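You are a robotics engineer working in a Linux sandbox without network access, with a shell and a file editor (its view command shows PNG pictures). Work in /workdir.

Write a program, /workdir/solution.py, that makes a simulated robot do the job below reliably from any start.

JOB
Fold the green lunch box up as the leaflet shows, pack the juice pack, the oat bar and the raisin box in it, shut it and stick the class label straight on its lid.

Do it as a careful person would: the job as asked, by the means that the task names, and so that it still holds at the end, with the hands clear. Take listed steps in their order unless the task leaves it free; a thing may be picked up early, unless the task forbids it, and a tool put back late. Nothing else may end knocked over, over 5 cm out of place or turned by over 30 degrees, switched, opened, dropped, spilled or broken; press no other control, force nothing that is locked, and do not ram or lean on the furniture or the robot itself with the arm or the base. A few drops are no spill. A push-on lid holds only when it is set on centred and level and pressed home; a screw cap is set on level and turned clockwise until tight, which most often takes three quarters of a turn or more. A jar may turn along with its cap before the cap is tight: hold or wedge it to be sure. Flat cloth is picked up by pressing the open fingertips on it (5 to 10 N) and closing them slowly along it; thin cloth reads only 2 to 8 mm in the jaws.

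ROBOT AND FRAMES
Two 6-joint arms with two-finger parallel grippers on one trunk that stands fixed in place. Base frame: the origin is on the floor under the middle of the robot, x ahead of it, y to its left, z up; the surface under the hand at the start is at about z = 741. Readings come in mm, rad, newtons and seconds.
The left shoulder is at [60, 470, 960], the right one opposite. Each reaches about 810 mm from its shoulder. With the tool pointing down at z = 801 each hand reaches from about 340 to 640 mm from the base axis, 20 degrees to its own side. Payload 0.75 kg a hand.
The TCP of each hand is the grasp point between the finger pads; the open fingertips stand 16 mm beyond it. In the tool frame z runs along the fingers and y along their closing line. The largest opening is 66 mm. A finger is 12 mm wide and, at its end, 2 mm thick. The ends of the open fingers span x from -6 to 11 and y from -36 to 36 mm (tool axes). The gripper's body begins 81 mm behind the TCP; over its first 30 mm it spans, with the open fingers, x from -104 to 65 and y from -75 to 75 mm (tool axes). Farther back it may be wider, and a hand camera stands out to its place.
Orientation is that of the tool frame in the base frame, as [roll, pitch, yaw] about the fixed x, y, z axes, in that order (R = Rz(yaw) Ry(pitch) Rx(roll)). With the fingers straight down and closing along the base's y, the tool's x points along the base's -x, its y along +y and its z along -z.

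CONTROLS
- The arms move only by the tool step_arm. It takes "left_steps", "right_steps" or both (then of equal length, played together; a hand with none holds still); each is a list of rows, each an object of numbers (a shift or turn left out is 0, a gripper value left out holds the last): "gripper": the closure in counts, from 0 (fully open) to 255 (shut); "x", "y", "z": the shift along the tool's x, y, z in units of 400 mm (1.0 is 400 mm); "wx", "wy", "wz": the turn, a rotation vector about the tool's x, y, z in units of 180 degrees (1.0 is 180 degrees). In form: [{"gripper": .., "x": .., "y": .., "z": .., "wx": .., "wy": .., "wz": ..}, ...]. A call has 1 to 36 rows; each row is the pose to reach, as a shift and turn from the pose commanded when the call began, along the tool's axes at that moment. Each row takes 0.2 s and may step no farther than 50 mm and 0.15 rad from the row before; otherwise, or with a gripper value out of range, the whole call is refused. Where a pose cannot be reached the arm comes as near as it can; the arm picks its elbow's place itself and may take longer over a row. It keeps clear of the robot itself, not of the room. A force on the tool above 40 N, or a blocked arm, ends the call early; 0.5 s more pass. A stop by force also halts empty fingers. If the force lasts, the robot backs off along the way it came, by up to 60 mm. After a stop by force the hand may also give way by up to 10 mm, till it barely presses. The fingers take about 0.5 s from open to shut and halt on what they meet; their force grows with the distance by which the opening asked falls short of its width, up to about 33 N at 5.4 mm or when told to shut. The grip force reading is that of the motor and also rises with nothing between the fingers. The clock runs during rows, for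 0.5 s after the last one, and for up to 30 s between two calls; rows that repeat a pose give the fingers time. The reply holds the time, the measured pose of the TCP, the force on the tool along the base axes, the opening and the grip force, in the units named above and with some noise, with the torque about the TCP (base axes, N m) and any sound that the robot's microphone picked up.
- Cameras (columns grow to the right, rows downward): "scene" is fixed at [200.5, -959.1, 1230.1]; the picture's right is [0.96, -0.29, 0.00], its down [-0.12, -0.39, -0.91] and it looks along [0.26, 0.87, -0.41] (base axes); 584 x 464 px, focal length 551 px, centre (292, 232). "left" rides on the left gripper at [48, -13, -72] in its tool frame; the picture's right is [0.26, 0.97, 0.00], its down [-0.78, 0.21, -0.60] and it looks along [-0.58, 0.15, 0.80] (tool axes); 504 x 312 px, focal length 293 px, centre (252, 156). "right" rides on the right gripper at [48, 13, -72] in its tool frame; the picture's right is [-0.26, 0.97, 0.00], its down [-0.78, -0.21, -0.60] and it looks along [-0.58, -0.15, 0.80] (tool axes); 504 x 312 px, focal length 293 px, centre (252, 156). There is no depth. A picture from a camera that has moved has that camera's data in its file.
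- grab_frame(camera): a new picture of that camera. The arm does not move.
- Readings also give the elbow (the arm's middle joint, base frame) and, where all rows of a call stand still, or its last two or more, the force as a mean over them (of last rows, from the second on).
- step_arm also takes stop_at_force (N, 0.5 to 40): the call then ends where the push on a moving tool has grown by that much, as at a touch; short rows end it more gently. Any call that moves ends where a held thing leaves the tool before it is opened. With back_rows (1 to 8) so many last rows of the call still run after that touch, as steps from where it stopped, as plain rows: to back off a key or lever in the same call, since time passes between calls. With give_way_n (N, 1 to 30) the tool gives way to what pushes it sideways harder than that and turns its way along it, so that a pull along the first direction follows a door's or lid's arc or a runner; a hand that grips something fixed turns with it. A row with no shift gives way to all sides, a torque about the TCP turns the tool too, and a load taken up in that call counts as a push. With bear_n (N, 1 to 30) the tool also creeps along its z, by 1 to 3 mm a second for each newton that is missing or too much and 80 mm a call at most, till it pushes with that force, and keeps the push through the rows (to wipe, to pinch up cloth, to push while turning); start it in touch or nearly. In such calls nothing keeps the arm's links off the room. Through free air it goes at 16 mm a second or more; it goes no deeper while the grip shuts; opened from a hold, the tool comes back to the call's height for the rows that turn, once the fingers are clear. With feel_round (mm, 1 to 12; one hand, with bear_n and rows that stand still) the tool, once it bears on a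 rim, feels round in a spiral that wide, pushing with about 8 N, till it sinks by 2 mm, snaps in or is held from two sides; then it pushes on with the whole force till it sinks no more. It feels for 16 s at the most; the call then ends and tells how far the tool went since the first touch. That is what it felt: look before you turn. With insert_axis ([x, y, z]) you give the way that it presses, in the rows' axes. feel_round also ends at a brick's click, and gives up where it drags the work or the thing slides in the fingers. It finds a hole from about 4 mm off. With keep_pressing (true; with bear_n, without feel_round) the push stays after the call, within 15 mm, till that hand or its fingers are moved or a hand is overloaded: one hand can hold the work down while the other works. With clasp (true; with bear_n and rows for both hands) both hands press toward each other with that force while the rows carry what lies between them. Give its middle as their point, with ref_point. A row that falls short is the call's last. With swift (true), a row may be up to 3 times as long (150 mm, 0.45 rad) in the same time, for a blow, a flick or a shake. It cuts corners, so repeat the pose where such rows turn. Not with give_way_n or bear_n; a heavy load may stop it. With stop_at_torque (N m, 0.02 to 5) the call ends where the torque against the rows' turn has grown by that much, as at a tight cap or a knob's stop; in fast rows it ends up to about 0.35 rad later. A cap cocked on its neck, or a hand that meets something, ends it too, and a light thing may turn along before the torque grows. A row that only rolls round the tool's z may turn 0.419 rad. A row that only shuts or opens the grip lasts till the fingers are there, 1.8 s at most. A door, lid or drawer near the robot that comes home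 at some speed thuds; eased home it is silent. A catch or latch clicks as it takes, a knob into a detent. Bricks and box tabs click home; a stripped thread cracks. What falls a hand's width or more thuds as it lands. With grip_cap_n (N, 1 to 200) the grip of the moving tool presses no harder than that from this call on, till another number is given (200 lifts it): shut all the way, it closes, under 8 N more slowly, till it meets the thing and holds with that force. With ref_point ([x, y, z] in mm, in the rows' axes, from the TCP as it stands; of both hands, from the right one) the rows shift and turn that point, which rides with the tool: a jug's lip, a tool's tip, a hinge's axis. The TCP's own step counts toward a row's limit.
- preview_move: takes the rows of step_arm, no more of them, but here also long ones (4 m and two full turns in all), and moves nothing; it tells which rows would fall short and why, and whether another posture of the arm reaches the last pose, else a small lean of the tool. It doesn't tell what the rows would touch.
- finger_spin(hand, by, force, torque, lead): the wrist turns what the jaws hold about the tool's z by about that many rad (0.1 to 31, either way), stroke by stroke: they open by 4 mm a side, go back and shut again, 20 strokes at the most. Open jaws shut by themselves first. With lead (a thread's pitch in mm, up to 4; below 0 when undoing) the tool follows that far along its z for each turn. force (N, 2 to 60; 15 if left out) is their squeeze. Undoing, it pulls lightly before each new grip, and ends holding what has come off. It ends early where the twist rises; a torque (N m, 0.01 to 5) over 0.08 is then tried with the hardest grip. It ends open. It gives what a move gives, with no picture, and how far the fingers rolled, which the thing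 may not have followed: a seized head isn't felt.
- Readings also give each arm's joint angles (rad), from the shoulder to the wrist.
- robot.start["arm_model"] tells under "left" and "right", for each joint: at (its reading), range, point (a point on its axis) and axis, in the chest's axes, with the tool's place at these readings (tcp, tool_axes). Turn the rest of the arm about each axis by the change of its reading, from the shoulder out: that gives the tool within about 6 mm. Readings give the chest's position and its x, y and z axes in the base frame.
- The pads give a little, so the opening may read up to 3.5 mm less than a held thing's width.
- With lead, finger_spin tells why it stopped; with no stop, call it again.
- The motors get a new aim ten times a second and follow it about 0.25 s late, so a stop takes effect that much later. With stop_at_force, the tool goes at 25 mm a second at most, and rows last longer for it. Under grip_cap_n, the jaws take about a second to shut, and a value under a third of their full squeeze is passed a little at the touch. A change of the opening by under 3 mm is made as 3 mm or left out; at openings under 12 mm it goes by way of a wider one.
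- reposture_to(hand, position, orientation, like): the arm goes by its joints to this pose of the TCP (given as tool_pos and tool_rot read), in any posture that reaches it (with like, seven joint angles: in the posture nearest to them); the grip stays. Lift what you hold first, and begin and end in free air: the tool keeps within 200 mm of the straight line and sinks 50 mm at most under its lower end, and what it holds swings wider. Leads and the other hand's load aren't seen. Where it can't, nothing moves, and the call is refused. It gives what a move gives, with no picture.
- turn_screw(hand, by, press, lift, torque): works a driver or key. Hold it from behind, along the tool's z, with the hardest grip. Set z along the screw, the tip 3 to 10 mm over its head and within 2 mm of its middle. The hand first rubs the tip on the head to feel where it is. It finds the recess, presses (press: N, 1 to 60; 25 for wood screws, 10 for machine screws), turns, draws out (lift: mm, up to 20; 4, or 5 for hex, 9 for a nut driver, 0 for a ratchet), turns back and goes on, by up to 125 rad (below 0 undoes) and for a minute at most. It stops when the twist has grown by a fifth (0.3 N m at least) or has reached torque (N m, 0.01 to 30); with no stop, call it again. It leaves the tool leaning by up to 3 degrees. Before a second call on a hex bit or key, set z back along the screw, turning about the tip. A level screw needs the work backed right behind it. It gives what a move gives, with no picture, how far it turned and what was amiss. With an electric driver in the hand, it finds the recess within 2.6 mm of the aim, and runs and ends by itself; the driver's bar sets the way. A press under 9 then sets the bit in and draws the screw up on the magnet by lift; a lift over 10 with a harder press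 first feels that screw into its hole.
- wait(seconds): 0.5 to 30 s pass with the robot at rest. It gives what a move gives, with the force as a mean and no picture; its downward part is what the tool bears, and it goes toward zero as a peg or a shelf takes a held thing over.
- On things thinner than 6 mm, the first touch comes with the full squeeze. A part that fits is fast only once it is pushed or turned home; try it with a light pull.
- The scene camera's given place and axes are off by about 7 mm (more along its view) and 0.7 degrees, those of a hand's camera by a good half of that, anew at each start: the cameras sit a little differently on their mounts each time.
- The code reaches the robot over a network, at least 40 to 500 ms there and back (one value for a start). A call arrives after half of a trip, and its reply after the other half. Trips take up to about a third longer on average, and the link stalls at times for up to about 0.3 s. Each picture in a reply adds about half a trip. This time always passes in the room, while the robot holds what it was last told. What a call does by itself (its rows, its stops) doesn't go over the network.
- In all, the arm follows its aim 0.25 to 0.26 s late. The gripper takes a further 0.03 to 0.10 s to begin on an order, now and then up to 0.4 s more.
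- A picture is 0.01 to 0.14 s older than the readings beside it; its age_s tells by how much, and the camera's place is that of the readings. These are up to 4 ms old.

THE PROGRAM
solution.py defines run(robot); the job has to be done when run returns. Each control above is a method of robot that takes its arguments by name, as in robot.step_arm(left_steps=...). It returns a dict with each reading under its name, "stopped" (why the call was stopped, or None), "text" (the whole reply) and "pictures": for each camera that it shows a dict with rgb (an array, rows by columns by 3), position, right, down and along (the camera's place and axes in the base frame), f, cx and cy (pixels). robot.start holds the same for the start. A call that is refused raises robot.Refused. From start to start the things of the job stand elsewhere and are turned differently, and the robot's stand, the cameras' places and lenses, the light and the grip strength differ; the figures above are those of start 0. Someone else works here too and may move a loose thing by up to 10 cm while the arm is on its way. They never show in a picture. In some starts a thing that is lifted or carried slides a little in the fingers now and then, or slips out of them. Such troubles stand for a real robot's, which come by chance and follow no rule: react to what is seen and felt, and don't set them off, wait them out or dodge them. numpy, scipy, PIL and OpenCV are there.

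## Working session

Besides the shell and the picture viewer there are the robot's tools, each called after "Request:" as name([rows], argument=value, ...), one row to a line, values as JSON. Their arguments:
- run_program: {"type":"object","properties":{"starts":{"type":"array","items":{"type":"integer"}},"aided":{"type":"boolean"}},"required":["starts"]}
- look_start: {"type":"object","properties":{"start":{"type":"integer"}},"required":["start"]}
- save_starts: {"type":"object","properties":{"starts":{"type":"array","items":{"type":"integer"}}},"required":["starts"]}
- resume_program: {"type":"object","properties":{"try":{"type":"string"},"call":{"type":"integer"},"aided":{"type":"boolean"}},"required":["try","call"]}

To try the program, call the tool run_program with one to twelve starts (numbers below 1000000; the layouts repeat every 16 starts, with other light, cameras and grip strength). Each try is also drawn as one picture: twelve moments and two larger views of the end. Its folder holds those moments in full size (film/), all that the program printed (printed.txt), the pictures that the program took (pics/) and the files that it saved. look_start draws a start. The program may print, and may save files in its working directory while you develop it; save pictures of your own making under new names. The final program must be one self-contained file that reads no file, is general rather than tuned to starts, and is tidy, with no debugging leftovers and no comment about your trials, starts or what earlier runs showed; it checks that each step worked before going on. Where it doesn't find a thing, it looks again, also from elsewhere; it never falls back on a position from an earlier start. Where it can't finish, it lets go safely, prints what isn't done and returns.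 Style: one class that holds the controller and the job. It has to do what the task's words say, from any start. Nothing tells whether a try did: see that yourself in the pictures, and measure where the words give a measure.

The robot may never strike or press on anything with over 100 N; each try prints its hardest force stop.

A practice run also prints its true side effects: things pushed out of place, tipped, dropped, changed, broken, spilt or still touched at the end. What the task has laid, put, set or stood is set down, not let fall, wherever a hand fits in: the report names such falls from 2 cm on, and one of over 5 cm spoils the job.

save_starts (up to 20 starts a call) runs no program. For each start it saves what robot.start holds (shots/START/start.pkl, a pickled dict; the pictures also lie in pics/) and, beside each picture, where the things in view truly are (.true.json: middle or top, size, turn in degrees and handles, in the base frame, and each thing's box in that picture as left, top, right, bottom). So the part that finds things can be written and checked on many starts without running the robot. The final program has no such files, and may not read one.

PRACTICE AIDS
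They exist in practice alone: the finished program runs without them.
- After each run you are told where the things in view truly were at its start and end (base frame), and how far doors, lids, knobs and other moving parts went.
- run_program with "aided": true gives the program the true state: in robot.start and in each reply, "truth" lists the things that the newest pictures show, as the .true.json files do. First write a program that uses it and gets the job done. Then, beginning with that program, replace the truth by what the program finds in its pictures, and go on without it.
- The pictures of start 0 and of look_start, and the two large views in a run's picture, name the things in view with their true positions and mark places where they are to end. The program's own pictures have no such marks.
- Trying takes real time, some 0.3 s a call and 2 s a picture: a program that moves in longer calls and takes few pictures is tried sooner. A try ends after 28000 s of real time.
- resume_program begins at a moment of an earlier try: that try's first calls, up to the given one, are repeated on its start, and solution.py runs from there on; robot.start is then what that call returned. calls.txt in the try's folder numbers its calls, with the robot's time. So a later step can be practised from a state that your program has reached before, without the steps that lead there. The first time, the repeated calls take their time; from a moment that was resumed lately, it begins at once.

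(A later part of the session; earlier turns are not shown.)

```bash
cd /workdir/dev; cp -r src src_v10; grep -n "^def solid" -A14 src/00_head.py; grep -n "^def polar" -A3 src/00_head.py; grep -n "^def frame" -A8 src/00_head.py; grep -n "^def bearing" -A3 src/00_head.py; grep -n "self.middle =" src/*.py; cat mall.sh; sed -n 1,60p mock.py
```

```text
122:def solid(points, spacing=12.0):
123-    """A convex body: its corners, its bounding planes and a cloud of points on its surface."""
124-    hull = ConvexHull(points)
125-    cloud = []
126-    for a, b, c in points[hull.simplices]:
127-        n = int(np.ceil(max(norm(b - a), norm(c - a), norm(c - b)) / spacing))
128-        i, j = np.triu_indices(n + 1)
129-        cloud.append(a + np.outer(i, b - a) / n + np.outer(n - j, c - a) / n)
130-    return SimpleNamespace(corners=points, planes=np.unique(hull.equations.round(3), axis=0),
131-                           cloud=thinned(np.vstack([points] + cloud), 0.7 * spacing))
132-
133-
134-def block(size):
135-    return solid(corners(*np.outer(size, (-0.5, 0.5))))
136-
43:def polar(radius, degrees):
44-    return radius * vec(cos(degrees), sin(degrees))
45-
46-
68:def frame(origin, z, y):
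69-    """The pose with this origin and z axis whose y axis is as near to y as can be."""
70-    z = unit(z)
71-    y = unit(y - z * (y @ z))
72-    pose = shift(origin)
73-    pose[:3, :3] = np.c_[np.cross(y, z), y, z]
74-    return pose
75-
76-
51:def bearing(v):
52-    return np.degrees(np.arctan2(v[1], v[0]))
53-
54-
src/35_survey.py:210:        self.middle = self.state[:3].copy()
src/35_survey.py:218:        self.middle = self.state[:3].copy()
#!/bin/bash
# all stands on the mock; strokes/slides/asides
cd /workdir; cp solution.py /tmp/sol_mock.py; export SOL=/tmp/sol_mock.py; A=${@:-$(seq 0 15) 18 34 21 22 23 40 26 42 27 44 45 30 46 31}
printf '%s\n' $A | xargs -P1 -I{} sh -c 'OMP_NUM_THREADS=1 OPENBLAS_NUM_THREADS=1 python dev/mock.py {} > /tmp/mo_{}.txt 2>&1'
for i in $A; do f=/tmp/mo_$i.txt; echo -n "$i:$(grep -c ^DO $f)/$(grep -Ec 'slide box|drag box' $f)/$(grep -c 'DO.*aside' $f)$(grep -Eo '[A-Za-z]*(Setback|Error)\(.*' $f | tail -1) "; done; echo
# mock.py start... : runs solution.py's test on a kinematic stand-in (no physics, predictions are believed)
import sys,os,pickle,glob,json,time
D='/tmp/mock'+sys.argv[1]; os.makedirs(D,exist_ok=True); os.chdir(D)
def one(i):
    G={}; exec(compile(open(os.environ.get('SOL','/workdir/solution.py')).read(),'/workdir/solution.py','exec'),G); globals().update({k:v for k,v in G.items() if k not in('print','__builtins__')})
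    J=G['LunchBoxJob']; T={}
    for f in glob.glob(f'/workdir/shots/{i}/pics/*.true.json'):
        for t in json.load(open(f))['things']: T[t['name']]=t
    TAB=[(-7,135),(31,279),(54,147),(14,157),(-1,120),(55,105),(12,164),(12,133),(52,226),(14,145),(54,136),(4,115),(15,194),(0,219),(-13,119),(12,211)]
    b0=[t for f in glob.glob(f'/workdir/shots/{i%16}/pics/*.true.json') for t in json.load(open(f))['things'] if t['name']=='green lunch box'][0]; b1=T['green lunch box']
    BENCH=shift(vec(*b1['centre'])-1.5*Z)@turn(Z,TAB[i%16][0]+b1['yaw']-b0['yaw'])@shift(-TAB[i%16][1]*X); G['BENCH']=BENCH
    class R:
        class Refused(Exception): pass
        def __init__(s):
            s.start=pickle.load(open(f'/workdir/shots/{i}/start.pkl','rb')); s.start['truth']=list(T.values()); s.L=dict(s.start,text='t:',truth=[]); j=J(s); s.cmd=j.command; s.q=j.aim; s.pics=0
        def put(s,h):
            P=s.cmd[h]; s.L=dict(s.L,**{h+'_tool_pos':list(P[:3,3]),h+'_tool_rot':list(Rotation.from_matrix(P[:3,:3]).as_euler('xyz')),h+'_joint angles':np.insert(s.q[h]*JOINT_SIGN[h],2,0)}); return s.L
        def goto(s,h,P,near):
            s.cmd[h]=P; q=min((J.inverse(h,[P],b)[0] for b in(1,-1)),key=lambda q:norm(q-near)); s.q[h]=q-J.lag(q,0)
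        def reposture_to(s,hand,position,orientation,like):
            P=shift(position);P[:3,:3]=Rotation.from_euler('xyz',orientation).as_matrix(); s.goto(hand,P,np.delete(like,2)*JOINT_SIGN[hand]); return s.put(hand)
        def step_arm(s,**k):
            for h in HANDS:
                B=s.cmd[h]
                for r in k.get(h+'_steps',[]):
                    P=B@shift(400*vec(r['x'],r['y'],r['z']))@turn(180*vec(r['wx'],r['wy'],r['wz']))
                    if max(norm(P[:3,3]-s.cmd[h][:3,3])/50,norm(turn_between(P,s.cmd[h]))/8.59)>1+2*k.get('swift',0): raise s.Refused('row too long')
                    s.goto(h,P,s.q[h]); s.L['t']=round(s.L['t']+.2,1); s.L['text']='heard: click' if s.doing.startswith('lock') else 't:'; s.L[h+'_gripper_width']=max(8 if s.doing.startswith('lock') else next((v[0] for n,v in FOOD.items() if n in s.doing),s.min_w),66*(1-r['gripper']/255))
                s.put(h)
                p=apply(inv(BENCH),apply(J.links(h,s.q[h])[-1],TIP))
                if s.doing.startswith('feel') and p[2]<0 and p[0]>0 and p[1]>-640: s.L[h+'_joint angles']=np.insert(J.inverse(h,[shift(-p[2]*Z)@J.links(h,s.q[h])[-1]],1)[0]*JOINT_SIGN[h],2,0)
            return s.L
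        min_w=2.2; doing=''
        def wait(s,**k): return s.L
        def grab_frame(s,camera): s.pics+=1; return dict(text='taken',pictures=s.start['pictures'])
    def observe(s,views,*a,**k):
        s.quality=(1,1)
        if s.table is None: b=T['green lunch box']; s.state[:3]=vec(*b['centre'])-1.5*Z; s.state[YAW]=b['yaw']; s.got=1
        return True
    TH=pickle.load(open(f'/workdir/shots/{i}/things.pkl','rb'))
    def P(t): return shift(vec(*t['centre']))@turn(Z,t['yaw'])
    TH.update({n:(corners(*np.outer(FOOD[n],(-.5,.5))),P(T[n])) for n in FOOD},feeder=(np.vstack([FEEDER,LABEL]),P(T['class label'])))
    seek=J.seek
    def seek2(s,n): s.had=dict(getattr(s,'had',{}),**s.things); seek(s,n)
    J.seek=seek2
    def give(s,n):
        if s.table is None: s.things[n]=SimpleNamespace(body=solid(TH[n][0],14),pose=TH[n][1])
        elif n not in s.things: s.things[n]=getattr(s,'had',{}).get(n) or SimpleNamespace(body=solid(TH[n][0],14),pose=TH[n][1])
        s.had=dict(getattr(s,'had',{}),**s.things); return True
    J.find_leaflet=J.follow_leaflet=lambda s,v:give(s,'leaflet'); J.find=lambda s,v,n,*a:give(s,n); J.glimpse=lambda s,v,n,*a:(1,s.footing() if n=='label' else s.had[n].pose if n in s.had else TH[n][1]); J.find_box=lambda s,v:s.observe(v)
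    J.observe=observe; prep=J.prepare; cache={}
    J.prepare=lambda s,c,p: cache.get(c) or cache.setdefault(c,prep(s,c,p))
    r=R(); G['MOCK']=r
    if G['CKPT']:
        d=pickle.loads(zlib.decompress(base64.b85decode(G['CKPT']))); r.cmd=d['command']; r.q=d['aim']
        for h in HANDS: r.put(h)
        r.start=dict(r.L)
    t=time.time(); G['run'](r); o=open('out.txt').read().split('\n')
    print('START',i,'cpu',round(time.time()-t),'pics',r.pics); print('\n'.join(l for l in o if os.environ.get('V') or not l.startswith(('obs','  mv','  !'))))
for i in sys.argv[1:]: one(int(i))
```

```bash
cd /workdir/dev; cat > probe_an4.py <<'E'
from core import *
j=fake(pickle.load(open('/workdir/shots/0/start.pkl','rb')))
rec=pickle.load(open('/tmp/rec.pkl','rb'))
C=[j.cloud(j.arm_bodies('right',r[0],OPEN)) for r in rec]
gp={}
for f,e in ((180,592),(176,594),(174,594)):
    P=solid(corners((-100, f), (-e, e), (775, 836)), 18); gp[f,e]=np.array([j.gap([(P,np.eye(4))],c,60) for c in C])
for r0,r1 in ((100,70),(108,70),(115,65),(115,75),(122,60)):
    D=solid(np.array([(*polar(r,a),z) for r,z in ((r0,-125),(r1,20)) for a in range(0,360,30)]),25)
    g=np.array([j.gap([(D,shift(SHOULDER['right']))],c,60) for c in C])
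    for k,v in gp.items(): print(r0,r1,k,np.percentile(np.minimum(g,v),[0,5,25,50,75,90,95,99,100]).round(1),(g<v).sum(),np.percentile(g[g<v],[5,50,95]).round(1))
E
python3 probe_an4.py
```

```text
100 70 (180, 592) [-17.  -12.   -3.5   0.9   5.7   9.2  11.2  18.3  22. ] 93 [-12.9   3.7  16.4]
100 70 (176, 594) [-17.   -9.4  -2.3   1.4   5.6   9.5  11.2  18.3  22. ] 104 [-12.5   4.7  16.7]
100 70 (174, 594) [-17.   -7.9  -2.    2.1   6.2   9.7  11.4  18.3  22. ] 109 [-12.5   5.3  16.5]
108 70 (180, 592) [-18.1 -12.6  -4.3   0.2   4.4   7.4   9.3  14.8  17.9] 138 [-12.9   2.5  12.5]
108 70 (176, 594) [-18.1 -10.   -3.1   0.8   4.6   7.5   9.5  14.9  17.9] 149 [-12.7   2.5  12.4]
108 70 (174, 594) [-18.1  -8.4  -2.7   1.5   4.8   7.5  10.2  14.9  17.9] 157 [-12.6   2.8  12.4]
115 65 (180, 592) [-15.6 -11.9  -4.7  -0.    3.7   7.    8.5  13.3  16.6] 162 [-11.1   0.9  10.4]
115 65 (176, 594) [-15.2 -10.3  -3.6   0.4   3.8   6.7   8.9  13.3  16.6] 172 [-11.    0.9  10.4]
115 65 (174, 594) [-15.2  -9.1  -3.2   0.7   3.9   6.9   9.1  13.3  16.6] 181 [-10.9   0.7  10.5]
115 75 (180, 592) [-23.1 -13.9  -6.2  -2.1   1.9   5.1   6.9  10.   16.6] 183 [-16.3  -2.4   6.8]
115 75 (176, 594) [-23.1 -12.   -5.2  -1.3   2.    4.8   6.6  10.4  16.6] 191 [-16.1  -2.3   7.3]
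115 75 (174, 594) [-23.1 -12.   -4.8  -0.8   2.4   5.    6.8  10.4  16.6] 198 [-16.   -2.1   7.5]
122 60 (180, 592) [-15.8 -11.9  -5.6  -1.2   2.9   6.2   7.4  10.9  13.5] 191 [-11.3  -1.1   8.9]
122 60 (176, 594) [-15.8 -10.4  -4.8  -0.8   2.7   5.8   7.3  10.9  13.5] 210 [-11.1  -1.1   9. ]
122 60 (174, 594) [-15.8  -9.9  -4.4  -0.5   3.2   5.9   7.3  10.9  13.5] 218 [-11.1  -0.9   8.8]
```

```bash
cd /workdir/dev; cat > _e.py <<'E'
from ed import *
rep('''        self.pedestal = solid(corners((-75, 75), (-75, 75), (-125, 20)), 25)
''','''        pedestal = solid(np.array([(*polar(r, a), z) for r, z in ((112, -125), (70, 20)) for a in range(0, 360, 30)]), 25)
        self.pedestals = {hand: (pedestal, shift(SHOULDER[hand])) for hand in HANDS}
''')
rep('bodies + [(self.pedestal, shift(SHOULDER[hand]))], 8)','bodies + [self.pedestals[hand]], 8)')
rep('other_arm + [(self.pedestal, shift(SHOULDER[hand]))])','other_arm + [self.pedestals[hand]])')
rep('[(self.pedestal, shift(place)) for place in SHOULDER.values()])','list(self.pedestals.values()))')
rep('''        return all(self.gap(self.arm_bodies(hand, qs[i], openings[i]),
                            things) > 7 and self.clearance(hand, qs[i], None, panels) > 0.5
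                   for i in self.random.permutation(len(qs)))
''','''        return all(self.gap(self.arm_bodies(hand, qs[i], openings[i]), things) > 7
                   and self.clearance(hand, qs[i], None, panels) > 0.5 and self.is_permitted(hand, qs[i], openings[i])
                   for i in self.random.permutation(len(qs)))

    def is_permitted(self, hand, q, opening):
        """The robot keeps the arm off its stand by what the joints read, not by where the arm truly is."""
        arm = self.cloud(self.arm_bodies(hand, q - self.offsets(hand), opening))
        return self.gap([(self.plate, STILL), self.pedestals[hand]], arm) > 5
''')
put('70','''    def raking(self, name, hand):
        """Draws a piece of food along under the fingertips, if it lies too far off or too near the stand to be gripped."""
        half = vec(*FOOD[name]) / 2

        def plan(pitch, flip):
            pose = self.things[name].pose
            centre = pose[:3, 3]
            to_stand = np.clip(centre, self.plate.corners.min(0) + 30, self.plate.corners.max(0) - 30) - centre
            goal, facing = (self.middle, to_stand) if norm(to_stand) < 150 else (SHOULDER[hand], centre - SHOULDER[hand])
            way = vec(*polar(1, bearing(goal - centre)), 0)
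            spot = apply(pose, np.clip(42 * way @ pose[:3, :3] + 11.5 * Z, 10 - half, half - (10, 10, -1)))

            def at(drawn, height):
                lean = pitch - height / 5 - drawn / 10
                tip = turn(Z, bearing(facing)) @ frame(height * Z, vec(sin(lean), 0, -cos(lean)), flip * Y)
                return self.at_tip(shift(spot + drawn * way) @ tip, 14)

            return dict(enter=[at(20, 50), at(0, 8), at(0, 0)], lead=[at(0, 0), at(80, 0)], leave=[at(80, 50)])

        def act(legs, **_):
            self.move(legs['enter'], stride=12)
            self.insist(legs['lead'], stride=8, push=5)
            self.move(legs['leave'])

        return Stroke(f'draw the {name} into reach', plan, act, choices(pitch=(35, 42, 48), flip=(1, -1)), touching=[name],
                      hands=[hand], subject=name)
''')
E
python3 _e.py; diff -r src_v10 src | grep -c '^[<>]'; grep -n "pedestal" src/*.py | cut -c1-160; python3 ed.py search | awk 'length>130'; python3 build.py < std.py; (./mall.sh 23 26 > /tmp/mall.txt 2>&1 &)
```

```text
38
src/20_world.py:14:        pedestal = solid(np.array([(*polar(r, a), z) for r, z in ((112, -125), (70, 20)) for a in range(0, 360, 30)]), 25)
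src/20_world.py:15:        self.pedestals = {hand: (pedestal, shift(SHOULDER[hand])) for hand in HANDS}
src/25_cam.py:65:                result |= self.hidden(eye, points, bodies + [self.pedestals[hand]], 8)
src/40_plan.py:7:        return self.cloud(self.room_bodies(without) + other_arm + [self.pedestals[hand]])
src/42_stroke.py:22:        return self.gap([(self.plate, STILL), self.pedestals[hand]], arm) > 5
src/50_room.py:80:        room = self.cloud(self.room_bodies() + list(self.pedestals.values()))
            scores = np.array([sum(self.sample(view.vote, self.project(view, places[:, None] + apply(turn(Z, yaw), points))).sum(1)
```

Request:
run_program(starts=[71,74,73], aided=true)

```text
start 71: the program ran to its end; ended at 1447 s after 795 calls; force stops 0; side effects: none; picture: runs/144_start71/film.png
truly, at the start (base frame, mm): green lunch box middle [533.0, -575.0, 742.0], turned 66.0 degrees; juice pack middle [38.0, -779.0, 756.0], turned -172.0 degrees; green lunch box inside top [530.0, -573.0, 744.0], turned 66.0 degrees; oat bar middle [239.0, -631.0, 749.0], turned 114.0 degrees; raisin box middle [165.0, -885.0, 750.0], turned -156.0 degrees; class label middle [751.0, -509.0, 816.0], turned -146.0 degrees; green lunch box left lid wing middle [339.0, -608.0, 742.0], turned to 0.0 degrees (shut 90.0, open 0.0); leaflet middle [452.0, -1026.0, 874.0], turned -178.0 degrees; green lunch box left back ear middle [411.0, -651.0, 742.0], turned to 0.0 degrees (shut 90.0, open 0.0); green lunch box left inner wall middle [457.0, -750.0, 742.0], turned to 0.0 degrees (shut 90.0, open 0.0); green lunch box left wall top middle [469.0, -721.0, 742.0], turned to 0.0 degrees (shut 90.0, open 0.0); green lunch box left outer wall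 middle [482.0, -692.0, 742.0], turned to -0.0 degrees (shut 90.0, open 0.0); green lunch box right lid wing middle [425.0, -410.0, 742.0], turned to 0.0 degrees (shut 90.0, open 0.0)
truly, at the end (base frame, mm): juice pack middle [298.0, -448.0, 759.0], turned 172.0 degrees; class label middle [751.0, -509.0, 816.0], turned -146.0 degrees; green lunch box tuck flap middle [354.0, -491.0, 915.0], turned to 72.3 degrees (shut 90.0, open 0.0); green lunch box right lid wing middle [261.0, -473.0, 856.0], turned to 67.4 degrees (shut 90.0, open 0.0); green lunch box lid middle [352.0, -506.0, 852.0], turned to -9.0 degrees (shut 90.0, open 0.0); green lunch box left lid wing middle [443.0, -498.0, 856.0], turned to 84.7 degrees (shut 90.0, open 0.0); green lunch box right inner wall middle [271.0, -432.0, 773.0], turned to 101.1 degrees (shut 90.0, open 0.0); green lunch box back wall middle [353.0, -498.0, 772.0], turned to 90.3 degrees (shut 90.0, open 0.0); green lunch box front wall middle [369.0, -391.0, 771.0], turned to 89.5 degrees (shut 90.0, open 0.0); green lunch box left wall top middle [455.0, -459.0, 801.0], turned to 82.6 degrees (shut 90.0, open 0.0); green lunch box left inner wall middle [452.0, -458.0, 773.0], turned to 96.6 degrees (shut 90.0, open 0.0); green lunch box left outer wall middle [459.0, -459.0, 772.0], turned to 89.6 degrees (shut 90.0, open 0.0)
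truly, parts that move: green lunch box left lid wing turns from 90 (shut) to 0 (open) degrees: 0 at the start, -26.1 to 143 on the way, 84.7 at the end; green lunch box left back ear turns from 90 (shut) to 0 (open) degrees: 0 at the start, -7.6 to 109.9 on the way, 89.5 at the end; green lunch box left inner wall turns from 90 (shut) to 0 (open) degrees: 0 at the start, 0 to 100.2 on the way, 96.6 at the end; green lunch box left wall top turns from 90 (shut) to 0 (open) degrees: 0 at the start, -0.1 to 97.8 on the way, 82.6 at the end; green lunch box left outer wall turns from 90 (shut) to 0 (open) degrees: -0 at the start, -0.2 to 91.3 on the way, 89.6 at the end; green lunch box right lid wing turns from 90 (shut) to 0 (open) degrees: 0 at the start, -0.2 to 117 on the way, 67.4 at the end; green lunch box tuck flap turns from 90 (shut) to 0 (open) degrees: -0 at the start, -5.2 to 134 on the way, 72.3 at the end; green lunch box lid turns from 90 (shut) to 0 (open) degrees: -0 at the start, -24.4 to 17.4 on the way, -9 at the end

start 74: the program ran to its end; ended at 1490 s after 787 calls; force stops 1, the hardest at 45 N; side effects: none; picture: runs/144_start74/film.png
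truly, at the start (base frame, mm): green lunch box middle [196.0, 639.0, 747.0], turned -23.0 degrees; juice pack middle [663.0, 507.0, 761.0], turned -70.0 degrees; green lunch box inside top [197.0, 642.0, 749.0], turned -23.0 degrees; oat bar middle [500.0, 650.0, 754.0], turned 117.0 degrees; raisin box middle [487.0, 450.0, 755.0], turned 134.0 degrees; class label middle [19.0, 917.0, 821.0], turned -7.0 degrees; green lunch box right front ear middle [272.0, 517.0, 747.0], turned to -0.0 degrees (shut 90.0, open 0.0); green lunch box right inner wall middle [372.0, 563.0, 747.0], turned to 0.0 degrees (shut 90.0, open 0.0); green lunch box right wall top middle [342.0, 575.0, 747.0], turned to 0.0 degrees (shut 90.0, open 0.0); green lunch box right outer wall middle [313.0, 588.0, 747.0], turned to -0.0 degrees (shut 90.0, open 0.0); green lunch box right back ear middle [337.0, 667.0, 747.0], turned to 0.0 degrees (shut 90.0, open 0.0); green lunch box front wall middle [163.0, 563.0, 747.0], turned to 0.0 degrees (shut 90.0, open 0.0); green lunch box back wall middle [229.0, 715.0, 747.0], turned to -0.0 degrees (shut 90.0, open 0.0); green lunch box right lid wing middle [360.0, 747.0, 747.0], turned to 0.0 degrees (shut 90.0, open 0.0); green lunch box left front ear middle [54.0, 611.0, 747.0], turned to -0.0 degrees (shut 90.0, open 0.0); green lunch box lid middle [261.0, 790.0, 747.0], turned to -0.0 degrees (shut 90.0, open 0.0)
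truly, at the end (base frame, mm): class label middle [401.0, 539.0, 804.0], turned -176.0 degrees; green lunch box right wall top middle [317.0, 526.0, 806.0], turned to 83.1 degrees (shut 90.0, open 0.0); green lunch box right lid wing middle [325.0, 526.0, 782.0], turned to 89.0 degrees (shut 90.0, open 0.0); green lunch box right outer wall middle [314.0, 526.0, 777.0], turned to 89.6 degrees (shut 90.0, open 0.0); green lunch box right inner wall middle [321.0, 526.0, 778.0], turned to 96.1 degrees (shut 90.0, open 0.0); green lunch box lid middle [412.0, 533.0, 803.0], turned to 91.5 degrees (shut 90.0, open 0.0); green lunch box tuck flap middle [409.0, 584.0, 775.0], turned to 88.1 degrees (shut 90.0, open 0.0); green lunch box front wall middle [408.0, 587.0, 776.0], turned to 89.3 degrees (shut 90.0, open 0.0); green lunch box left wall top middle [507.0, 540.0, 806.0], turned to 78.4 degrees (shut 90.0, open 0.0); green lunch box left lid wing middle [500.0, 539.0, 782.0], turned to 89.0 degrees (shut 90.0, open 0.0); green lunch box left inner wall middle [504.0, 540.0, 778.0], turned to 100.8 degrees (shut 90.0, open 0.0); green lunch box left outer wall middle [511.0, 540.0, 777.0], turned to 89.6 degrees (shut 90.0, open 0.0)
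truly, parts that move: green lunch box right front ear turns from 90 (shut) to 0 (open) degrees: -0 at the start, -17.1 to 139.8 on the way, 89.5 at the end; green lunch box right inner wall turns from 90 (shut) to 0 (open) degrees: 0 at the start, 0 to 112.6 on the way, 96.1 at the end; green lunch box right wall top turns from 90 (shut) to 0 (open) degrees: 0 at the start, 0 to 98.6 on the way, 83.1 at the end; green lunch box right outer wall turns from 90 (shut) to 0 (open) degrees: -0 at the start, -0.6 to 91.9 on the way, 89.6 at the end; green lunch box right back ear turns from 90 (shut) to 0 (open) degrees: 0 at the start, -1.3 to 127.3 on the way, 89.5 at the end; green lunch box front wall turns from 90 (shut) to 0 (open) degrees: 0 at the start, -2.1 to 143 on the way, 89.3 at the end; green lunch box back wall turns from 90 (shut) to 0 (open) degrees: -0 at the start, -0.1 to 139.5 on the way, 91 at the end; green lunch box right lid wing turns from 90 (shut) to 0 (open) degrees: 0 at the start, -0.7 to 140.8 on the way, 89 at the end

start 73: the program ran to its end; ended at 1827 s after 909 calls; force stops 0; side effects: none; picture: runs/144_start73/film.png
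truly, at the start (base frame, mm): green lunch box middle [379.0, 87.0, 733.0], turned -110.0 degrees; juice pack middle [414.0, -325.0, 746.0], turned 44.0 degrees; green lunch box inside top [382.0, 86.0, 734.0], turned -110.0 degrees; oat bar middle [454.0, -174.0, 740.0], turned 161.0 degrees; raisin box middle [643.0, -277.0, 740.0], turned -137.0 degrees; class label middle [460.0, 402.0, 807.0], turned -42.0 degrees; green lunch box right inner wall middle [313.0, -93.0, 733.0], turned to 0.0 degrees (shut 90.0, open 0.0); green lunch box right wall top middle [324.0, -63.0, 733.0], turned to 0.0 degrees (shut 90.0, open 0.0); green lunch box right back ear middle [415.0, -52.0, 733.0], turned to 0.0 degrees (shut 90.0, open 0.0); green lunch box right outer wall middle [335.0, -33.0, 733.0], turned to -0.0 degrees (shut 90.0, open 0.0); green lunch box right lid wing middle [497.0, -71.0, 733.0], turned to 0.0 degrees (shut 90.0, open 0.0); green lunch box front wall middle [301.0, 115.0, 733.0], turned to 0.0 degrees (shut 90.0, open 0.0); green lunch box right front ear middle [261.0, 4.0, 733.0], turned to -0.0 degrees (shut 90.0, open 0.0); green lunch box left front ear middle [342.0, 227.0, 733.0], turned to -0.0 degrees (shut 90.0, open 0.0); green lunch box left outer wall middle [422.0, 207.0, 733.0], turned to -0.0 degrees (shut 90.0, open 0.0); green lunch box back wall middle [457.0, 59.0, 733.0], turned to -0.0 degrees (shut 90.0, open 0.0)
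truly, at the end (base frame, mm): class label middle [388.0, 72.0, 790.0], turned -81.0 degrees; label feeder middle [489.0, 434.0, 769.0], turned -42.0 degrees; green lunch box left wall top middle [370.0, 175.0, 791.0], turned to 83.9 degrees (shut 90.0, open 0.0); green lunch box left outer wall middle [369.0, 178.0, 762.0], turned to 89.5 degrees (shut 90.0, open 0.0); green lunch box left inner wall middle [370.0, 171.0, 763.0], turned to 95.3 degrees (shut 90.0, open 0.0); green lunch box left lid wing middle [372.0, 167.0, 767.0], turned to 89.0 degrees (shut 90.0, open 0.0)
truly, parts that move: green lunch box right inner wall turns from 90 (shut) to 0 (open) degrees: 0 at the start, 0 to 122.1 on the way, 98.9 at the end; green lunch box right wall top turns from 90 (shut) to 0 (open) degrees: 0 at the start, 0 to 81.6 on the way, 80.2 at the end; green lunch box right back ear turns from 90 (shut) to 0 (open) degrees: 0 at the start, -1.3 to 131.4 on the way, 89.5 at the end; green lunch box right outer wall turns from 90 (shut) to 0 (open) degrees: -0 at the start, -0 to 91.5 on the way, 89.6 at the end; green lunch box right lid wing turns from 90 (shut) to 0 (open) degrees: 0 at the start, 0 to 142.4 on the way, 89 at the end; green lunch box front wall turns from 90 (shut) to 0 (open) degrees: 0 at the start, -1.1 to 143.3 on the way, 89.4 at the end; green lunch box right front ear turns from 90 (shut) to 0 (open) degrees: -0 at the start, -14.4 to 143.3 on the way, 89.5 at the end; green lunch box left front ear turns from 90 (shut) to 0 (open) degrees: -0 at the start, -18 to 142.7 on the way, 89.5 at the end
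```

```bash
cd /workdir; cat /tmp/mall.txt; for s in 71 74 73; do echo "## $s"; grep -n -B3 -A1 "Setback\|Not done\|Error" runs/144_start$s/out.txt | cut -c1-170 | head -40; done; echo; tail -45 runs/144_start71/out.txt | cut -c1-170
```

```text
23:39/9/0 26:50/9/3 
## 71
38-find13 163 oat bar 50 0.70 [-1.2 -5.  -0.8] -1
39-DO 161 t287 take oat bar r 34 0 @444 -602 67 r406/86
40-  ! 164 right hand out of reach, approached as far as the arm can: row 8 (row 8: the arm would meet the robot's body
41:Setback in folding the box: the arm fell short
42-obs20 168 sr ok 165/179 mv 1 -0  | d[-1.9  6.4  0.5] 0.3 t0 
--
245-obs90 777 srr FAIL 30/180 mv 0 0  | d[ -0.3 -78.5   0.6] 1.7 t0 lid=-9 fl=72 lt=83 rt=78 ri=101 rw=67
246-obs91 780 srr ok 299/337 mv 81 1 lid:-8 fl:99 | d[5.2 2.  0.6] 0.5 t0 fl=72 lt=83 rt=78 ri=101 rw=67
247-  = 782 t1384 w66.1 p0 box 5 2 0 0
248:Setback in shutting the lid: there is no room to shut the lid
249-obs92 786 sr ok 187/202 mv 0 1 fl:66 | d[4.9 2.2 0.6] -0.2 t0 fl=72 lt=83 lw=85 rt=78 rw=67
250:Setback in shutting the lid: there is no room to shut the lid
251-obs93 790 sr ok 185/201 mv 0 -0  | d[4.9 2.  0.6] -0.2 t0 fl=72 lt=83 lw=85 rt=78 ri=101 rw=67
252:Setback in shutting the lid: there is no room to shut the lid
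253-obs94 793 sr ok 184/200 mv 0 0  | d[4.9 2.1 0.6] -0.2 t0 fl=72 lt=83 lw=85 rt=78 ri=101 rw=67
254:Not done: shutting the lid
255:Not done: sticking the label on
256:Not done: pressing the label down
257-== MARK end 795 t 1446.8 cpu 182
## 74
17-obs12 53 sl ok 139/141 mv 1 -0  | d[-10.5  -4.    1. ] -0.3 t0 
18-DO 50 t109 drag box l 28 0 @238 639 -23 r245/-66
19-  ! 55 stopped in row 1 (left hand): the force on the tool passed its limit at 45 N (the readings are from after the 
20:Setback in folding the box: stopped in row 1 (left hand): the force on the tool passed its limit at 45 N (the readings are from after the stop); the c
21-obs13 59 sl ok 140/141 mv 0 0  | d[-11.1  -3.4   1.1] -0.4 t0 
## 73
190-obs81 609 srr ok 169/174 mv 1 0  | d[-3.7 -0.4  1.3] -0.1 t0 lt=84 li=95
191-  items jui [51.  5. 19.] 1 t0;
192-DO 613 t1268 take raisin box r 12 0 @393 33 -10 r603/-66
193:Setback in packing the raisin box: the fingers missed the raisin box
194-obs82 625 srr ok 157/162 mv 0 0  | d[-4.  -0.2  1.3] -0.3 t0 lt=84
195-find13 629 raisin box 70 0.55 FAIL
196-DO 635 t1310 take raisin box r 34 180 @393 33 -10 r603/-66
197-  ! 641 stopped in row 26 (right hand): the held thing left the tool
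198:Setback in packing the raisin box: stopped in row 26 (right hand): the held thing left the tool; the commanded pose is now the measured one
199-obs83 649 srr ok 149/153 mv 0 0  | d[-4.3 -0.   1.3] -0.4 t0 lt=84

  = 708 t1310 w66.1 p0 box 5 3 0 0 ba=91 fl=48
obs82 711 sr ok 99/104 mv 1 0  | d[4.8 2.2 0.6] -0.5 t0 lid=1 lt=82 rt=78 ri=101 rw=69
DO 708 t1318 shut lid r 0 0 1 @344 -659 168 r341/-158
  > 715 t1322 w56.0 p0 box 5 2 0 0 lid=6 fl=69
  > 717 t1324 w56.3 p0 box 5 2 0 0 lid=9 fl=90
  > 719 t1326 w50.8 p0 box 5 2 0 0 lid=13 fl=108
  > 721 t1327 w41.5 p0 box 5 2 0 0 fl=110
obs83 723 sr ok 89/93 mv 2 2 fl:109 | d[6.4 1.9 0.6] -2.2 t0 lid=12 fl=110 lt=82 ri=101 rw=69
  > 725 t1329 w41.2 p0 box 6 2 -2 0 lid=17 fl=112
  > 727 t1330 w41.8 p8 box 6 2 -2 0 fl=119
obs84 729 sr ok 83/85 mv 2 0  | d[5.7 2.4 0.6] -1.3 t0 lid=17 fl=119 lt=82 ri=101 rw=68
  > 731 t1332 w41.5 p8 box 6 -7 0 0 fl=125
obs85 733 sr ok 63/69 mv 9 -0 lid:20 fl:110 | d[2.3 1.  0.6] -0.2 t0 lid=17 fl=125 lt=82 ri=101 rw=68
  > 735 t1334 w41.8 p8 box 6 -26 -1 0 fl=134
obs86 737 sr ok 76/86 mv 24 -1 lid:20 fl:131 | d[-1.5 -2.9  0.6] -0.7 t0 lid=16 fl=134 lt=82 ri=101 rw=68
  > 739 t1338 w40.9 p8 box 4 -47 0 0 lid=9 fl=86
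  ! 740 stopped in row 1 (right hand): the held thing left the tool
  > 741 t1338 w40.9 p0 box 5 -48 0 0 fl=76
obs87 745 sr ok 53/53 mv 49 1 lid:11 fl:120 | d[-2.2  1.1  0.6] -0.2 t0 lid=8 fl=76 lt=82 ri=101 rw=68
  > 747 t1343 w40.9 p2 box -0 -52 0 0 lid=11
obs88 751 sr ok 50/50 mv 55 0 lid:15 fl:119 | d[-3.   2.2  0.6] -0.3 t0 lid=12 fl=76 lt=82 ri=101 rw=68
  > 753 t1348 w41.2 p10 box -0 -55 2 1 lid=17 fl=86
obs89 755 sr FAIL 9/70 mv 0 0  | d[ -0.3 -55.1   1.6] 1.7 t1 lid=17 fl=86 lt=82 ri=101 rw=67
  > 757 t1350 w41.5 p10 box -0 -55 2 3 fl=93
  > 759 t1352 w40.9 p10 box 1 -61 3 0 lid=11 fl=89
  > 761 t1354 w41.8 p10 box 4 -74 4 2 lid=-9 fl=93
  > 763 t1355 w41.8 p10 box 4 -74 4 2 lid=-12 fl=100
  ! 764 stopped in row 3 (right hand): the held thing left the tool
  > 765 t1357 w41.2 p0 box 2 -79 4 2 lid=-20 fl=109
  > 767 t1358 w41.2 p10 box 2 -79 4 0 lid=-24
  > 769 t1359 w41.2 p14 box 2 -79 4 0 fl=111
  > 772 t1370 w40.6 p0 box -0 -79 2 3 lid=-10 fl=72
obs90 777 srr FAIL 30/180 mv 0 0  | d[ -0.3 -78.5   0.6] 1.7 t0 lid=-9 fl=72 lt=83 rt=78 ri=101 rw=67
obs91 780 srr ok 299/337 mv 81 1 lid:-8 fl:99 | d[5.2 2.  0.6] 0.5 t0 fl=72 lt=83 rt=78 ri=101 rw=67
  = 782 t1384 w66.1 p0 box 5 2 0 0
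Setback in shutting the lid: there is no room to shut the lid
obs92 786 sr ok 187/202 mv 0 1 fl:66 | d[4.9 2.2 0.6] -0.2 t0 fl=72 lt=83 lw=85 rt=78 rw=67
Setback in shutting the lid: there is no room to shut the lid
obs93 790 sr ok 185/201 mv 0 -0  | d[4.9 2.  0.6] -0.2 t0 fl=72 lt=83 lw=85 rt=78 ri=101 rw=67
Setback in shutting the lid: there is no room to shut the lid
obs94 793 sr ok 184/200 mv 0 0  | d[4.9 2.1 0.6] -0.2 t0 fl=72 lt=83 lw=85 rt=78 ri=101 rw=67
Not done: shutting the lid
Not done: sticking the label on
Not done: pressing the label down
== MARK end 795 t 1446.8 cpu 182
```

```bash
cd /workdir; grep -n "^DO" runs/144_start71/out.txt | tail -22 | cut -c1-110; sed -n '/DO.*shut/,/^DO 708/p' runs/144_start71/out.txt | head -42 | cut -c1-130; cat dev/src/80_shut.py
```

```text
86:DO 323 t632 fold left outer r 94 -6 0 1 @396 -600 35 r360/56
90:DO 335 t663 fold right back ear r 130 43 -1 @398 -599 36 r362/57
94:DO 350 t699 slide box r [83 87] 28 0 -1 @395 -600 35 r359/56
97:DO 365 t726 fold right outer r 53 -10 1 @474 -599 -166 r434/-149
101:DO 379 t758 slide box r [88 88] 28 0 -1 @474 -604 -168 r435/-150
104:DO 390 t776 fold right outer r 94 6 0 1 @474 -566 -158 r424/-145
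108:DO 402 t808 slide box r [84 87] 28 0 -1 @477 -563 -158 r427/-145
111:DO 413 t825 right back wall r 32 left 1 @456 -584 173 r412/-171
115:DO 426 t849 lock right wall r 22 -1 @453 -589 177 r411/-166
150:DO 504 t963 slide box r [88 88] 28 0 -1 @457 -573 176 r410/-169
153:DO 515 t980 lock left wall r 22 1 @354 -635 165 r337/-166
182:DO 594 t1062 take juice pack r 0 0 @355 -627 166 r334/-166
184:DO 599 t1079 pack juice pack r 51 @354 -627 166 r334/-166
187:DO 614 t1111 take raisin box r 0 0 @353 -627 167 r332/-164
189:DO 620 t1134 pack raisin box r -51 @353 -627 168 r332/-164
192:DO 636 t1156 take oat bar r 0 180 @353 -628 167 r333/-165
194:DO 641 t1176 pack oat bar r -2 @353 -628 167 r333/-165
199:DO 654 t1193 fold left wing r 118 15 1 @352 -630 167 r333/-165
203:DO 669 t1224 fold left wing r 146 60 1 @351 -634 166 r334/-164
207:DO 681 t1253 fold right wing r 118 15 1 @349 -637 169 r334/-161
211:DO 693 t1284 fold flap r 100 0 1 @348 -639 169 r334/-161
215:DO 708 t1318 shut lid r 0 0 1 @344 -659 168 r341/-158
DO 708 t1318 shut lid r 0 0 1 @344 -659 168 r341/-158
  > 715 t1322 w56.0 p0 box 5 2 0 0 lid=6 fl=69
  > 717 t1324 w56.3 p0 box 5 2 0 0 lid=9 fl=90
  > 719 t1326 w50.8 p0 box 5 2 0 0 lid=13 fl=108
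  > 721 t1327 w41.5 p0 box 5 2 0 0 fl=110
obs83 723 sr ok 89/93 mv 2 2 fl:109 | d[6.4 1.9 0.6] -2.2 t0 lid=12 fl=110 lt=82 ri=101 rw=69
  > 725 t1329 w41.2 p0 box 6 2 -2 0 lid=17 fl=112
  > 727 t1330 w41.8 p8 box 6 2 -2 0 fl=119
obs84 729 sr ok 83/85 mv 2 0  | d[5.7 2.4 0.6] -1.3 t0 lid=17 fl=119 lt=82 ri=101 rw=68
  > 731 t1332 w41.5 p8 box 6 -7 0 0 fl=125
obs85 733 sr ok 63/69 mv 9 -0 lid:20 fl:110 | d[2.3 1.  0.6] -0.2 t0 lid=17 fl=125 lt=82 ri=101 rw=68
  > 735 t1334 w41.8 p8 box 6 -26 -1 0 fl=134
obs86 737 sr ok 76/86 mv 24 -1 lid:20 fl:131 | d[-1.5 -2.9  0.6] -0.7 t0 lid=16 fl=134 lt=82 ri=101 rw=68
  > 739 t1338 w40.9 p8 box 4 -47 0 0 lid=9 fl=86
  ! 740 stopped in row 1 (right hand): the held thing left the tool
  > 741 t1338 w40.9 p0 box 5 -48 0 0 fl=76
obs87 745 sr ok 53/53 mv 49 1 lid:11 fl:120 | d[-2.2  1.1  0.6] -0.2 t0 lid=8 fl=76 lt=82 ri=101 rw=68
  > 747 t1343 w40.9 p2 box -0 -52 0 0 lid=11
obs88 751 sr ok 50/50 mv 55 0 lid:15 fl:119 | d[-3.   2.2  0.6] -0.3 t0 lid=12 fl=76 lt=82 ri=101 rw=68
  > 753 t1348 w41.2 p10 box -0 -55 2 1 lid=17 fl=86
obs89 755 sr FAIL 9/70 mv 0 0  | d[ -0.3 -55.1   1.6] 1.7 t1 lid=17 fl=86 lt=82 ri=101 rw=67
  > 757 t1350 w41.5 p10 box -0 -55 2 3 fl=93
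  > 759 t1352 w40.9 p10 box 1 -61 3 0 lid=11 fl=89
  > 761 t1354 w41.8 p10 box 4 -74 4 2 lid=-9 fl=93
  > 763 t1355 w41.8 p10 box 4 -74 4 2 lid=-12 fl=100
  ! 764 stopped in row 3 (right hand): the held thing left the tool
  > 765 t1357 w41.2 p0 box 2 -79 4 2 lid=-20 fl=109
  > 767 t1358 w41.2 p10 box 2 -79 4 0 lid=-24
  > 769 t1359 w41.2 p14 box 2 -79 4 0 fl=111
  > 772 t1370 w40.6 p0 box -0 -79 2 3 lid=-10 fl=72
obs90 777 srr FAIL 30/180 mv 0 0  | d[ -0.3 -78.5   0.6] 1.7 t0 lid=-9 fl=72 lt=83 rt=78 ri=101 rw=67
obs91 780 srr ok 299/337 mv 81 1 lid:-8 fl:99 | d[5.2 2.  0.6] 0.5 t0 fl=72 lt=83 rt=78 ri=101 rw=67
  = 782 t1384 w66.1 p0 box 5 2 0 0
Setback in shutting the lid: there is no room to shut the lid
obs92 786 sr ok 187/202 mv 0 1 fl:66 | d[4.9 2.2 0.6] -0.2 t0 fl=72 lt=83 lw=85 rt=78 rw=67
Setback in shutting the lid: there is no room to shut the lid
obs93 790 sr ok 185/201 mv 0 -0  | d[4.9 2.  0.6] -0.2 t0 fl=72 lt=83 lw=85 rt=78 ri=101 rw=67
Setback in shutting the lid: there is no room to shut the lid
obs94 793 sr ok 184/200 mv 0 0  | d[4.9 2.1 0.6] -0.2 t0 fl=72 lt=83 lw=85 rt=78 ri=101 rw=67
Not done: shutting the lid
Not done: sticking the label on
Not done: pressing the label down
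    # ---- Shutting ----

    def turning_wing(self, side, leans):
        """A wing is turned with the box pressed on the table. The more the hand leans, the later it meets the flap."""
        x, name = SIDES[side], f'{side} wing'

        def plan(peak, lean, flip):
            ways = self.there_and_back(
                lambda angle, lid, heel: self.pose_of(name, {name: angle, 'lid': lid}, turn(-x * Y, heel, vec(100 * x, 0, 130))),
                [(self.angle(name), self.angle('lid'), 0), (self.angle(name) + 15, 0, 3), (peak, 0, 4)],
                [(self.spring_back(peak), 0, 0)])
            return self.grip_legs(name, (np.interp(lean, (0, 35), (130, 137)) * x, np.interp(lean, (30, 90), (196, 182))),
                                  90 - x * lean, flip, *ways, depth=20)

        variants = [dict(peak=np.interp(variant['lean'], (0, 30, 45, 60, 90), (105, 132, 141, 146, 150)), **variant)
                    for variant in choices(lean=leans, flip=(1, -1))]
        return self.bending(name, plan, variants, [name, 'flap', 'lid'], push=12, early=True)

    def curling_flap(self):
        def plan(peak, lean, flip):
            ways = self.there_and_back(lambda lid, angle: self.pose_of('flap', {'lid': lid, 'flap': angle}),
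                                       [(self.angle('lid'), self.angle('flap')), (-10, peak)], [(0, self.spring_back(peak))])
            edge = (0.7 * lean, 271.3) if abs(lean) < 45 else (77 * np.sign(lean), 265)
            return self.grip_legs('flap', edge, 90 - lean, flip, *ways, depth=24)

        return self.bending('flap', plan, choices(peak=(100,), lean=(0, 30, -30, 60, -60), flip=(1, -1)), push=6, early=True)

    def tucking(self):
        """One fingertip pushes the flap down; then the jaws straddle its crease and lead the lid down till the flap is inside.

        The flap is bent no more than it must be, as only its spring against the front wall keeps the lid shut.
        The box slides while the wings wedge in, so the hand follows it by sight, and the jaws narrow by what the flap lacks.
        """
        start = max(self.angle('lid') + 6, 10)
        keys = [(lid, -36) for lid in (start + 8, 26, 34, 44, 53, 59, 65, 68)
                if lid >= start + 8] + [(73, -55), (77, -85), (83, -95), (90, -102)]

        def plan(narrow=37, **place):
            def at(lid, *waypoint):
                return self.across('flap', base=self.pose_of('lid', {'lid': lid}), **place)(*waypoint)

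            def pushing(lid, angle, lean, opening):
                return at(start + lid, polar(34, angle) + polar(CARD / 2, angle - 90), lean, opening, INNER)

            return dict(enter=[at(start, vec(height, 10), -20, 56, INNER) for height in (80, 35)],
                        push=[pushing(*key) for key in ((0, max(self.angle('flap'), 60), -20, 56),
                                                        (2, 88, -25, 56), (5, 108, -34, 50))],
                        lead=[at(lid, vec(-32, -CARD / 2), lean, narrow if 50 < lid < 70 else 41, OUTER) for lid, lean in keys],
                        leave=[at(90, vec(-32, -70), -90, 41, OUTER)])

        def act(legs, **place):
            self.move(legs['enter'], stride=15)
            self.insist(legs['push'], stride=5, dwell=1)
            for i, (lid, _) in enumerate(keys):
                self.bear_down(legs['lead'][i:i + 1], 10, stride=5, dwell=1)
                if lid < 68:
                    self.track({'lid': lid - 5, 'flap': 115}, 6)
                    lack = (121 if lid < 50 else 117) - self.angle('flap')
                    legs = plan(np.clip(self.opening[self.hand] - lack / 1.7, 27, 41), **place)
            self.insist(legs['lead'][-1:], push=14)
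            self.wait(SETTING_TIME)
            self.insist(legs['leave'], stride=10)
            self.expect(SHUT, 2)
            if min(map(self.angle, SHUT)) > 75:
                self.state = self.bent(SHUT)
                self.done.add('lid')

        return Stroke('shut the lid', plan, act, choices(along=(0,), pitch=(0, 20, -20), flip=(1, -1)), self.carried_by('lid'))

    def lid_strokes(self):
        """The strokes that can come next in shutting the box."""
        if self.angle('lid') > 40:
            raise Setback('the lid has sunk too far for the flap to be tucked in')
        wings = [self.turning_wing(side, leans) for leans, enough in (((60, 48), 76), ((15, 30, 0), 40))
                 for side in SIDES if self.angle(f'{side} wing') < enough]
        return wings or [self.curling_flap() if self.angle('flap') < 38 else self.tucking()]
```

```bash
cd /workdir; sed -n 199,215p runs/144_start71/out.txt | cut -c1-170; cd dev; python3 ed.py bending expect review track spring_back; python3 pv.py 144_start71 3 0.8 691 692 711 723 729 737
```

```text
DO 654 t1193 fold left wing r 118 15 1 @352 -630 167 r333/-165
obs75 667 srr ok 181/186 mv 4 -1  | d[5.5 2.3 0.5] 0.0 t0 lt=82 rt=78 ri=101
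  = 669 t1219 w66.1 p0 box 6 2 0 0 lw=69 rt=78
obs76 672 sr ok 82/87 mv 0 0  | d[5.7 2.6 0.5] -0.2 t0 lt=82 rt=78 ri=101
DO 669 t1224 fold left wing r 146 60 1 @351 -634 166 r334/-164
obs77 679 sr ok 106/110 mv 4 4  | d[6.  1.4 0.6] -0.9 t0 lt=82 rt=78 ri=101
  = 681 t1246 w65.8 p0 box 6 1 -1 0 lw=85
obs78 684 sr ok 147/153 mv 0 -1  | d[5.6 1.7 0.5] -0.2 t0 lt=82 rt=78 ri=101
DO 681 t1253 fold right wing r 118 15 1 @349 -637 169 r334/-161
obs79 691 sr ok 122/149 mv 1 1 rw:85 | d[4.3 2.2 0.6] -0.8 t0 lt=82 rt=78 ri=101 rw=69
  = 693 t1278 w65.8 p0 box 4 2 -1 0 rw=69
obs80 696 sr ok 116/121 mv 0 -1  | d[4.2 2.2 0.6] 0.0 t0 lt=82 rt=78 ri=101 rw=69
DO 693 t1284 fold flap r 100 0 1 @348 -639 169 r334/-161
obs81 706 srr ok 216/248 mv 20 -1 lid:3 fl:48 | d[5.3 3.3 0.6] -0.3 t0 lid=1 lt=82 rt=78 ri=101 rw=69
  = 708 t1310 w66.1 p0 box 5 3 0 0 ba=91 fl=48
obs82 711 sr ok 99/104 mv 1 0  | d[4.8 2.2 0.6] -0.5 t0 lid=1 lt=82 rt=78 ri=101 rw=69
DO 708 t1318 shut lid r 0 0 1 @344 -659 168 r341/-158
    def bending(self, name, plan, variants, moving=None, push=0.0, early=False, **more):
        """Takes a panel so far over that it springs back to where it is wanted. The table flattens a wall's ears."""
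        def act(legs, peak, **_):
            made = self.lead(legs, push, early)
            if made and peak > 120:
                self.state = self.bent(dict.fromkeys(self.ears_of(name), 0))
                self.doubt(self.ears_of(name))
            self.expect({name: self.spring_back(peak) if made else self.angle(name)})
        return Stroke(f'fold the {name}', plan, act, variants, moving or self.carried_by(name), **more)

    def expect(self, angles, beyond=40, slide=12):
        """Looks how near some creases have come to the angles that a stroke should have left them at, unless they are locked."""
        angles = {name: angle for name, angle in angles.items() if name not in self.locked_creases()}
        self.state = self.bent(angles)
        self.review({name: angle + beyond for name, angle in angles.items()}, slide)

    def review(self, doubts=None, slide=6.0):
        """Looks what a stroke has done to the box, from more sides if the first look shows too little."""
        self.loosen(slide, 3.0)
        views = [self.snap(self.hand)]
        for attempt, side in enumerate((None, 60, -60, 20, -100, 100)):
            if attempt == 3:
                self.park(self.hand)
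                self.find_box([self.snap('scene')])
            if attempt:
                middle = self.cloud(self.box_bodies()).mean(0)
                views.append(self.look(middle, apply(turn(Z, self.state[YAW] + side), vec(0, -0.7, 1)), 300))
            some = [self.snap('scene')] + views[-2:]
            if (attempt > 1 or sum(self.agreement(view, self.state, self.panels)[0]
                                   for view in some) > 100) and self.observe(some, doubts):
                shares = {None: 0.6 if attempt else 0.8, **dict.fromkeys(doubts or (), 0.5)}
                if attempt > 1 or all(self.explains(some, self.state, share, name) for name, share in shares.items()):
                    self.follow_leaflet(some[0])
                    return
        raise Setback('the box cannot be made out')

    def track(self, angles, slide):
        """Looks how far the box has slid, along its own axes, while the hand brought some creases to about these angles."""
        before, self.state = self.state, self.bent(angles)
        self.loosen(slide)
        self.doubt(angles)
        self.observe([self.snap('scene'), self.snap(self.hand)], scales=(8, 5, 2.5, 1))
        return apply(inv(self.footing(before)), self.state[:3])

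    @staticmethod
    def spring_back(peak):
        """The angle that a crease keeps of the largest that it was bent to."""
        return 0.64 * peak - 7
```

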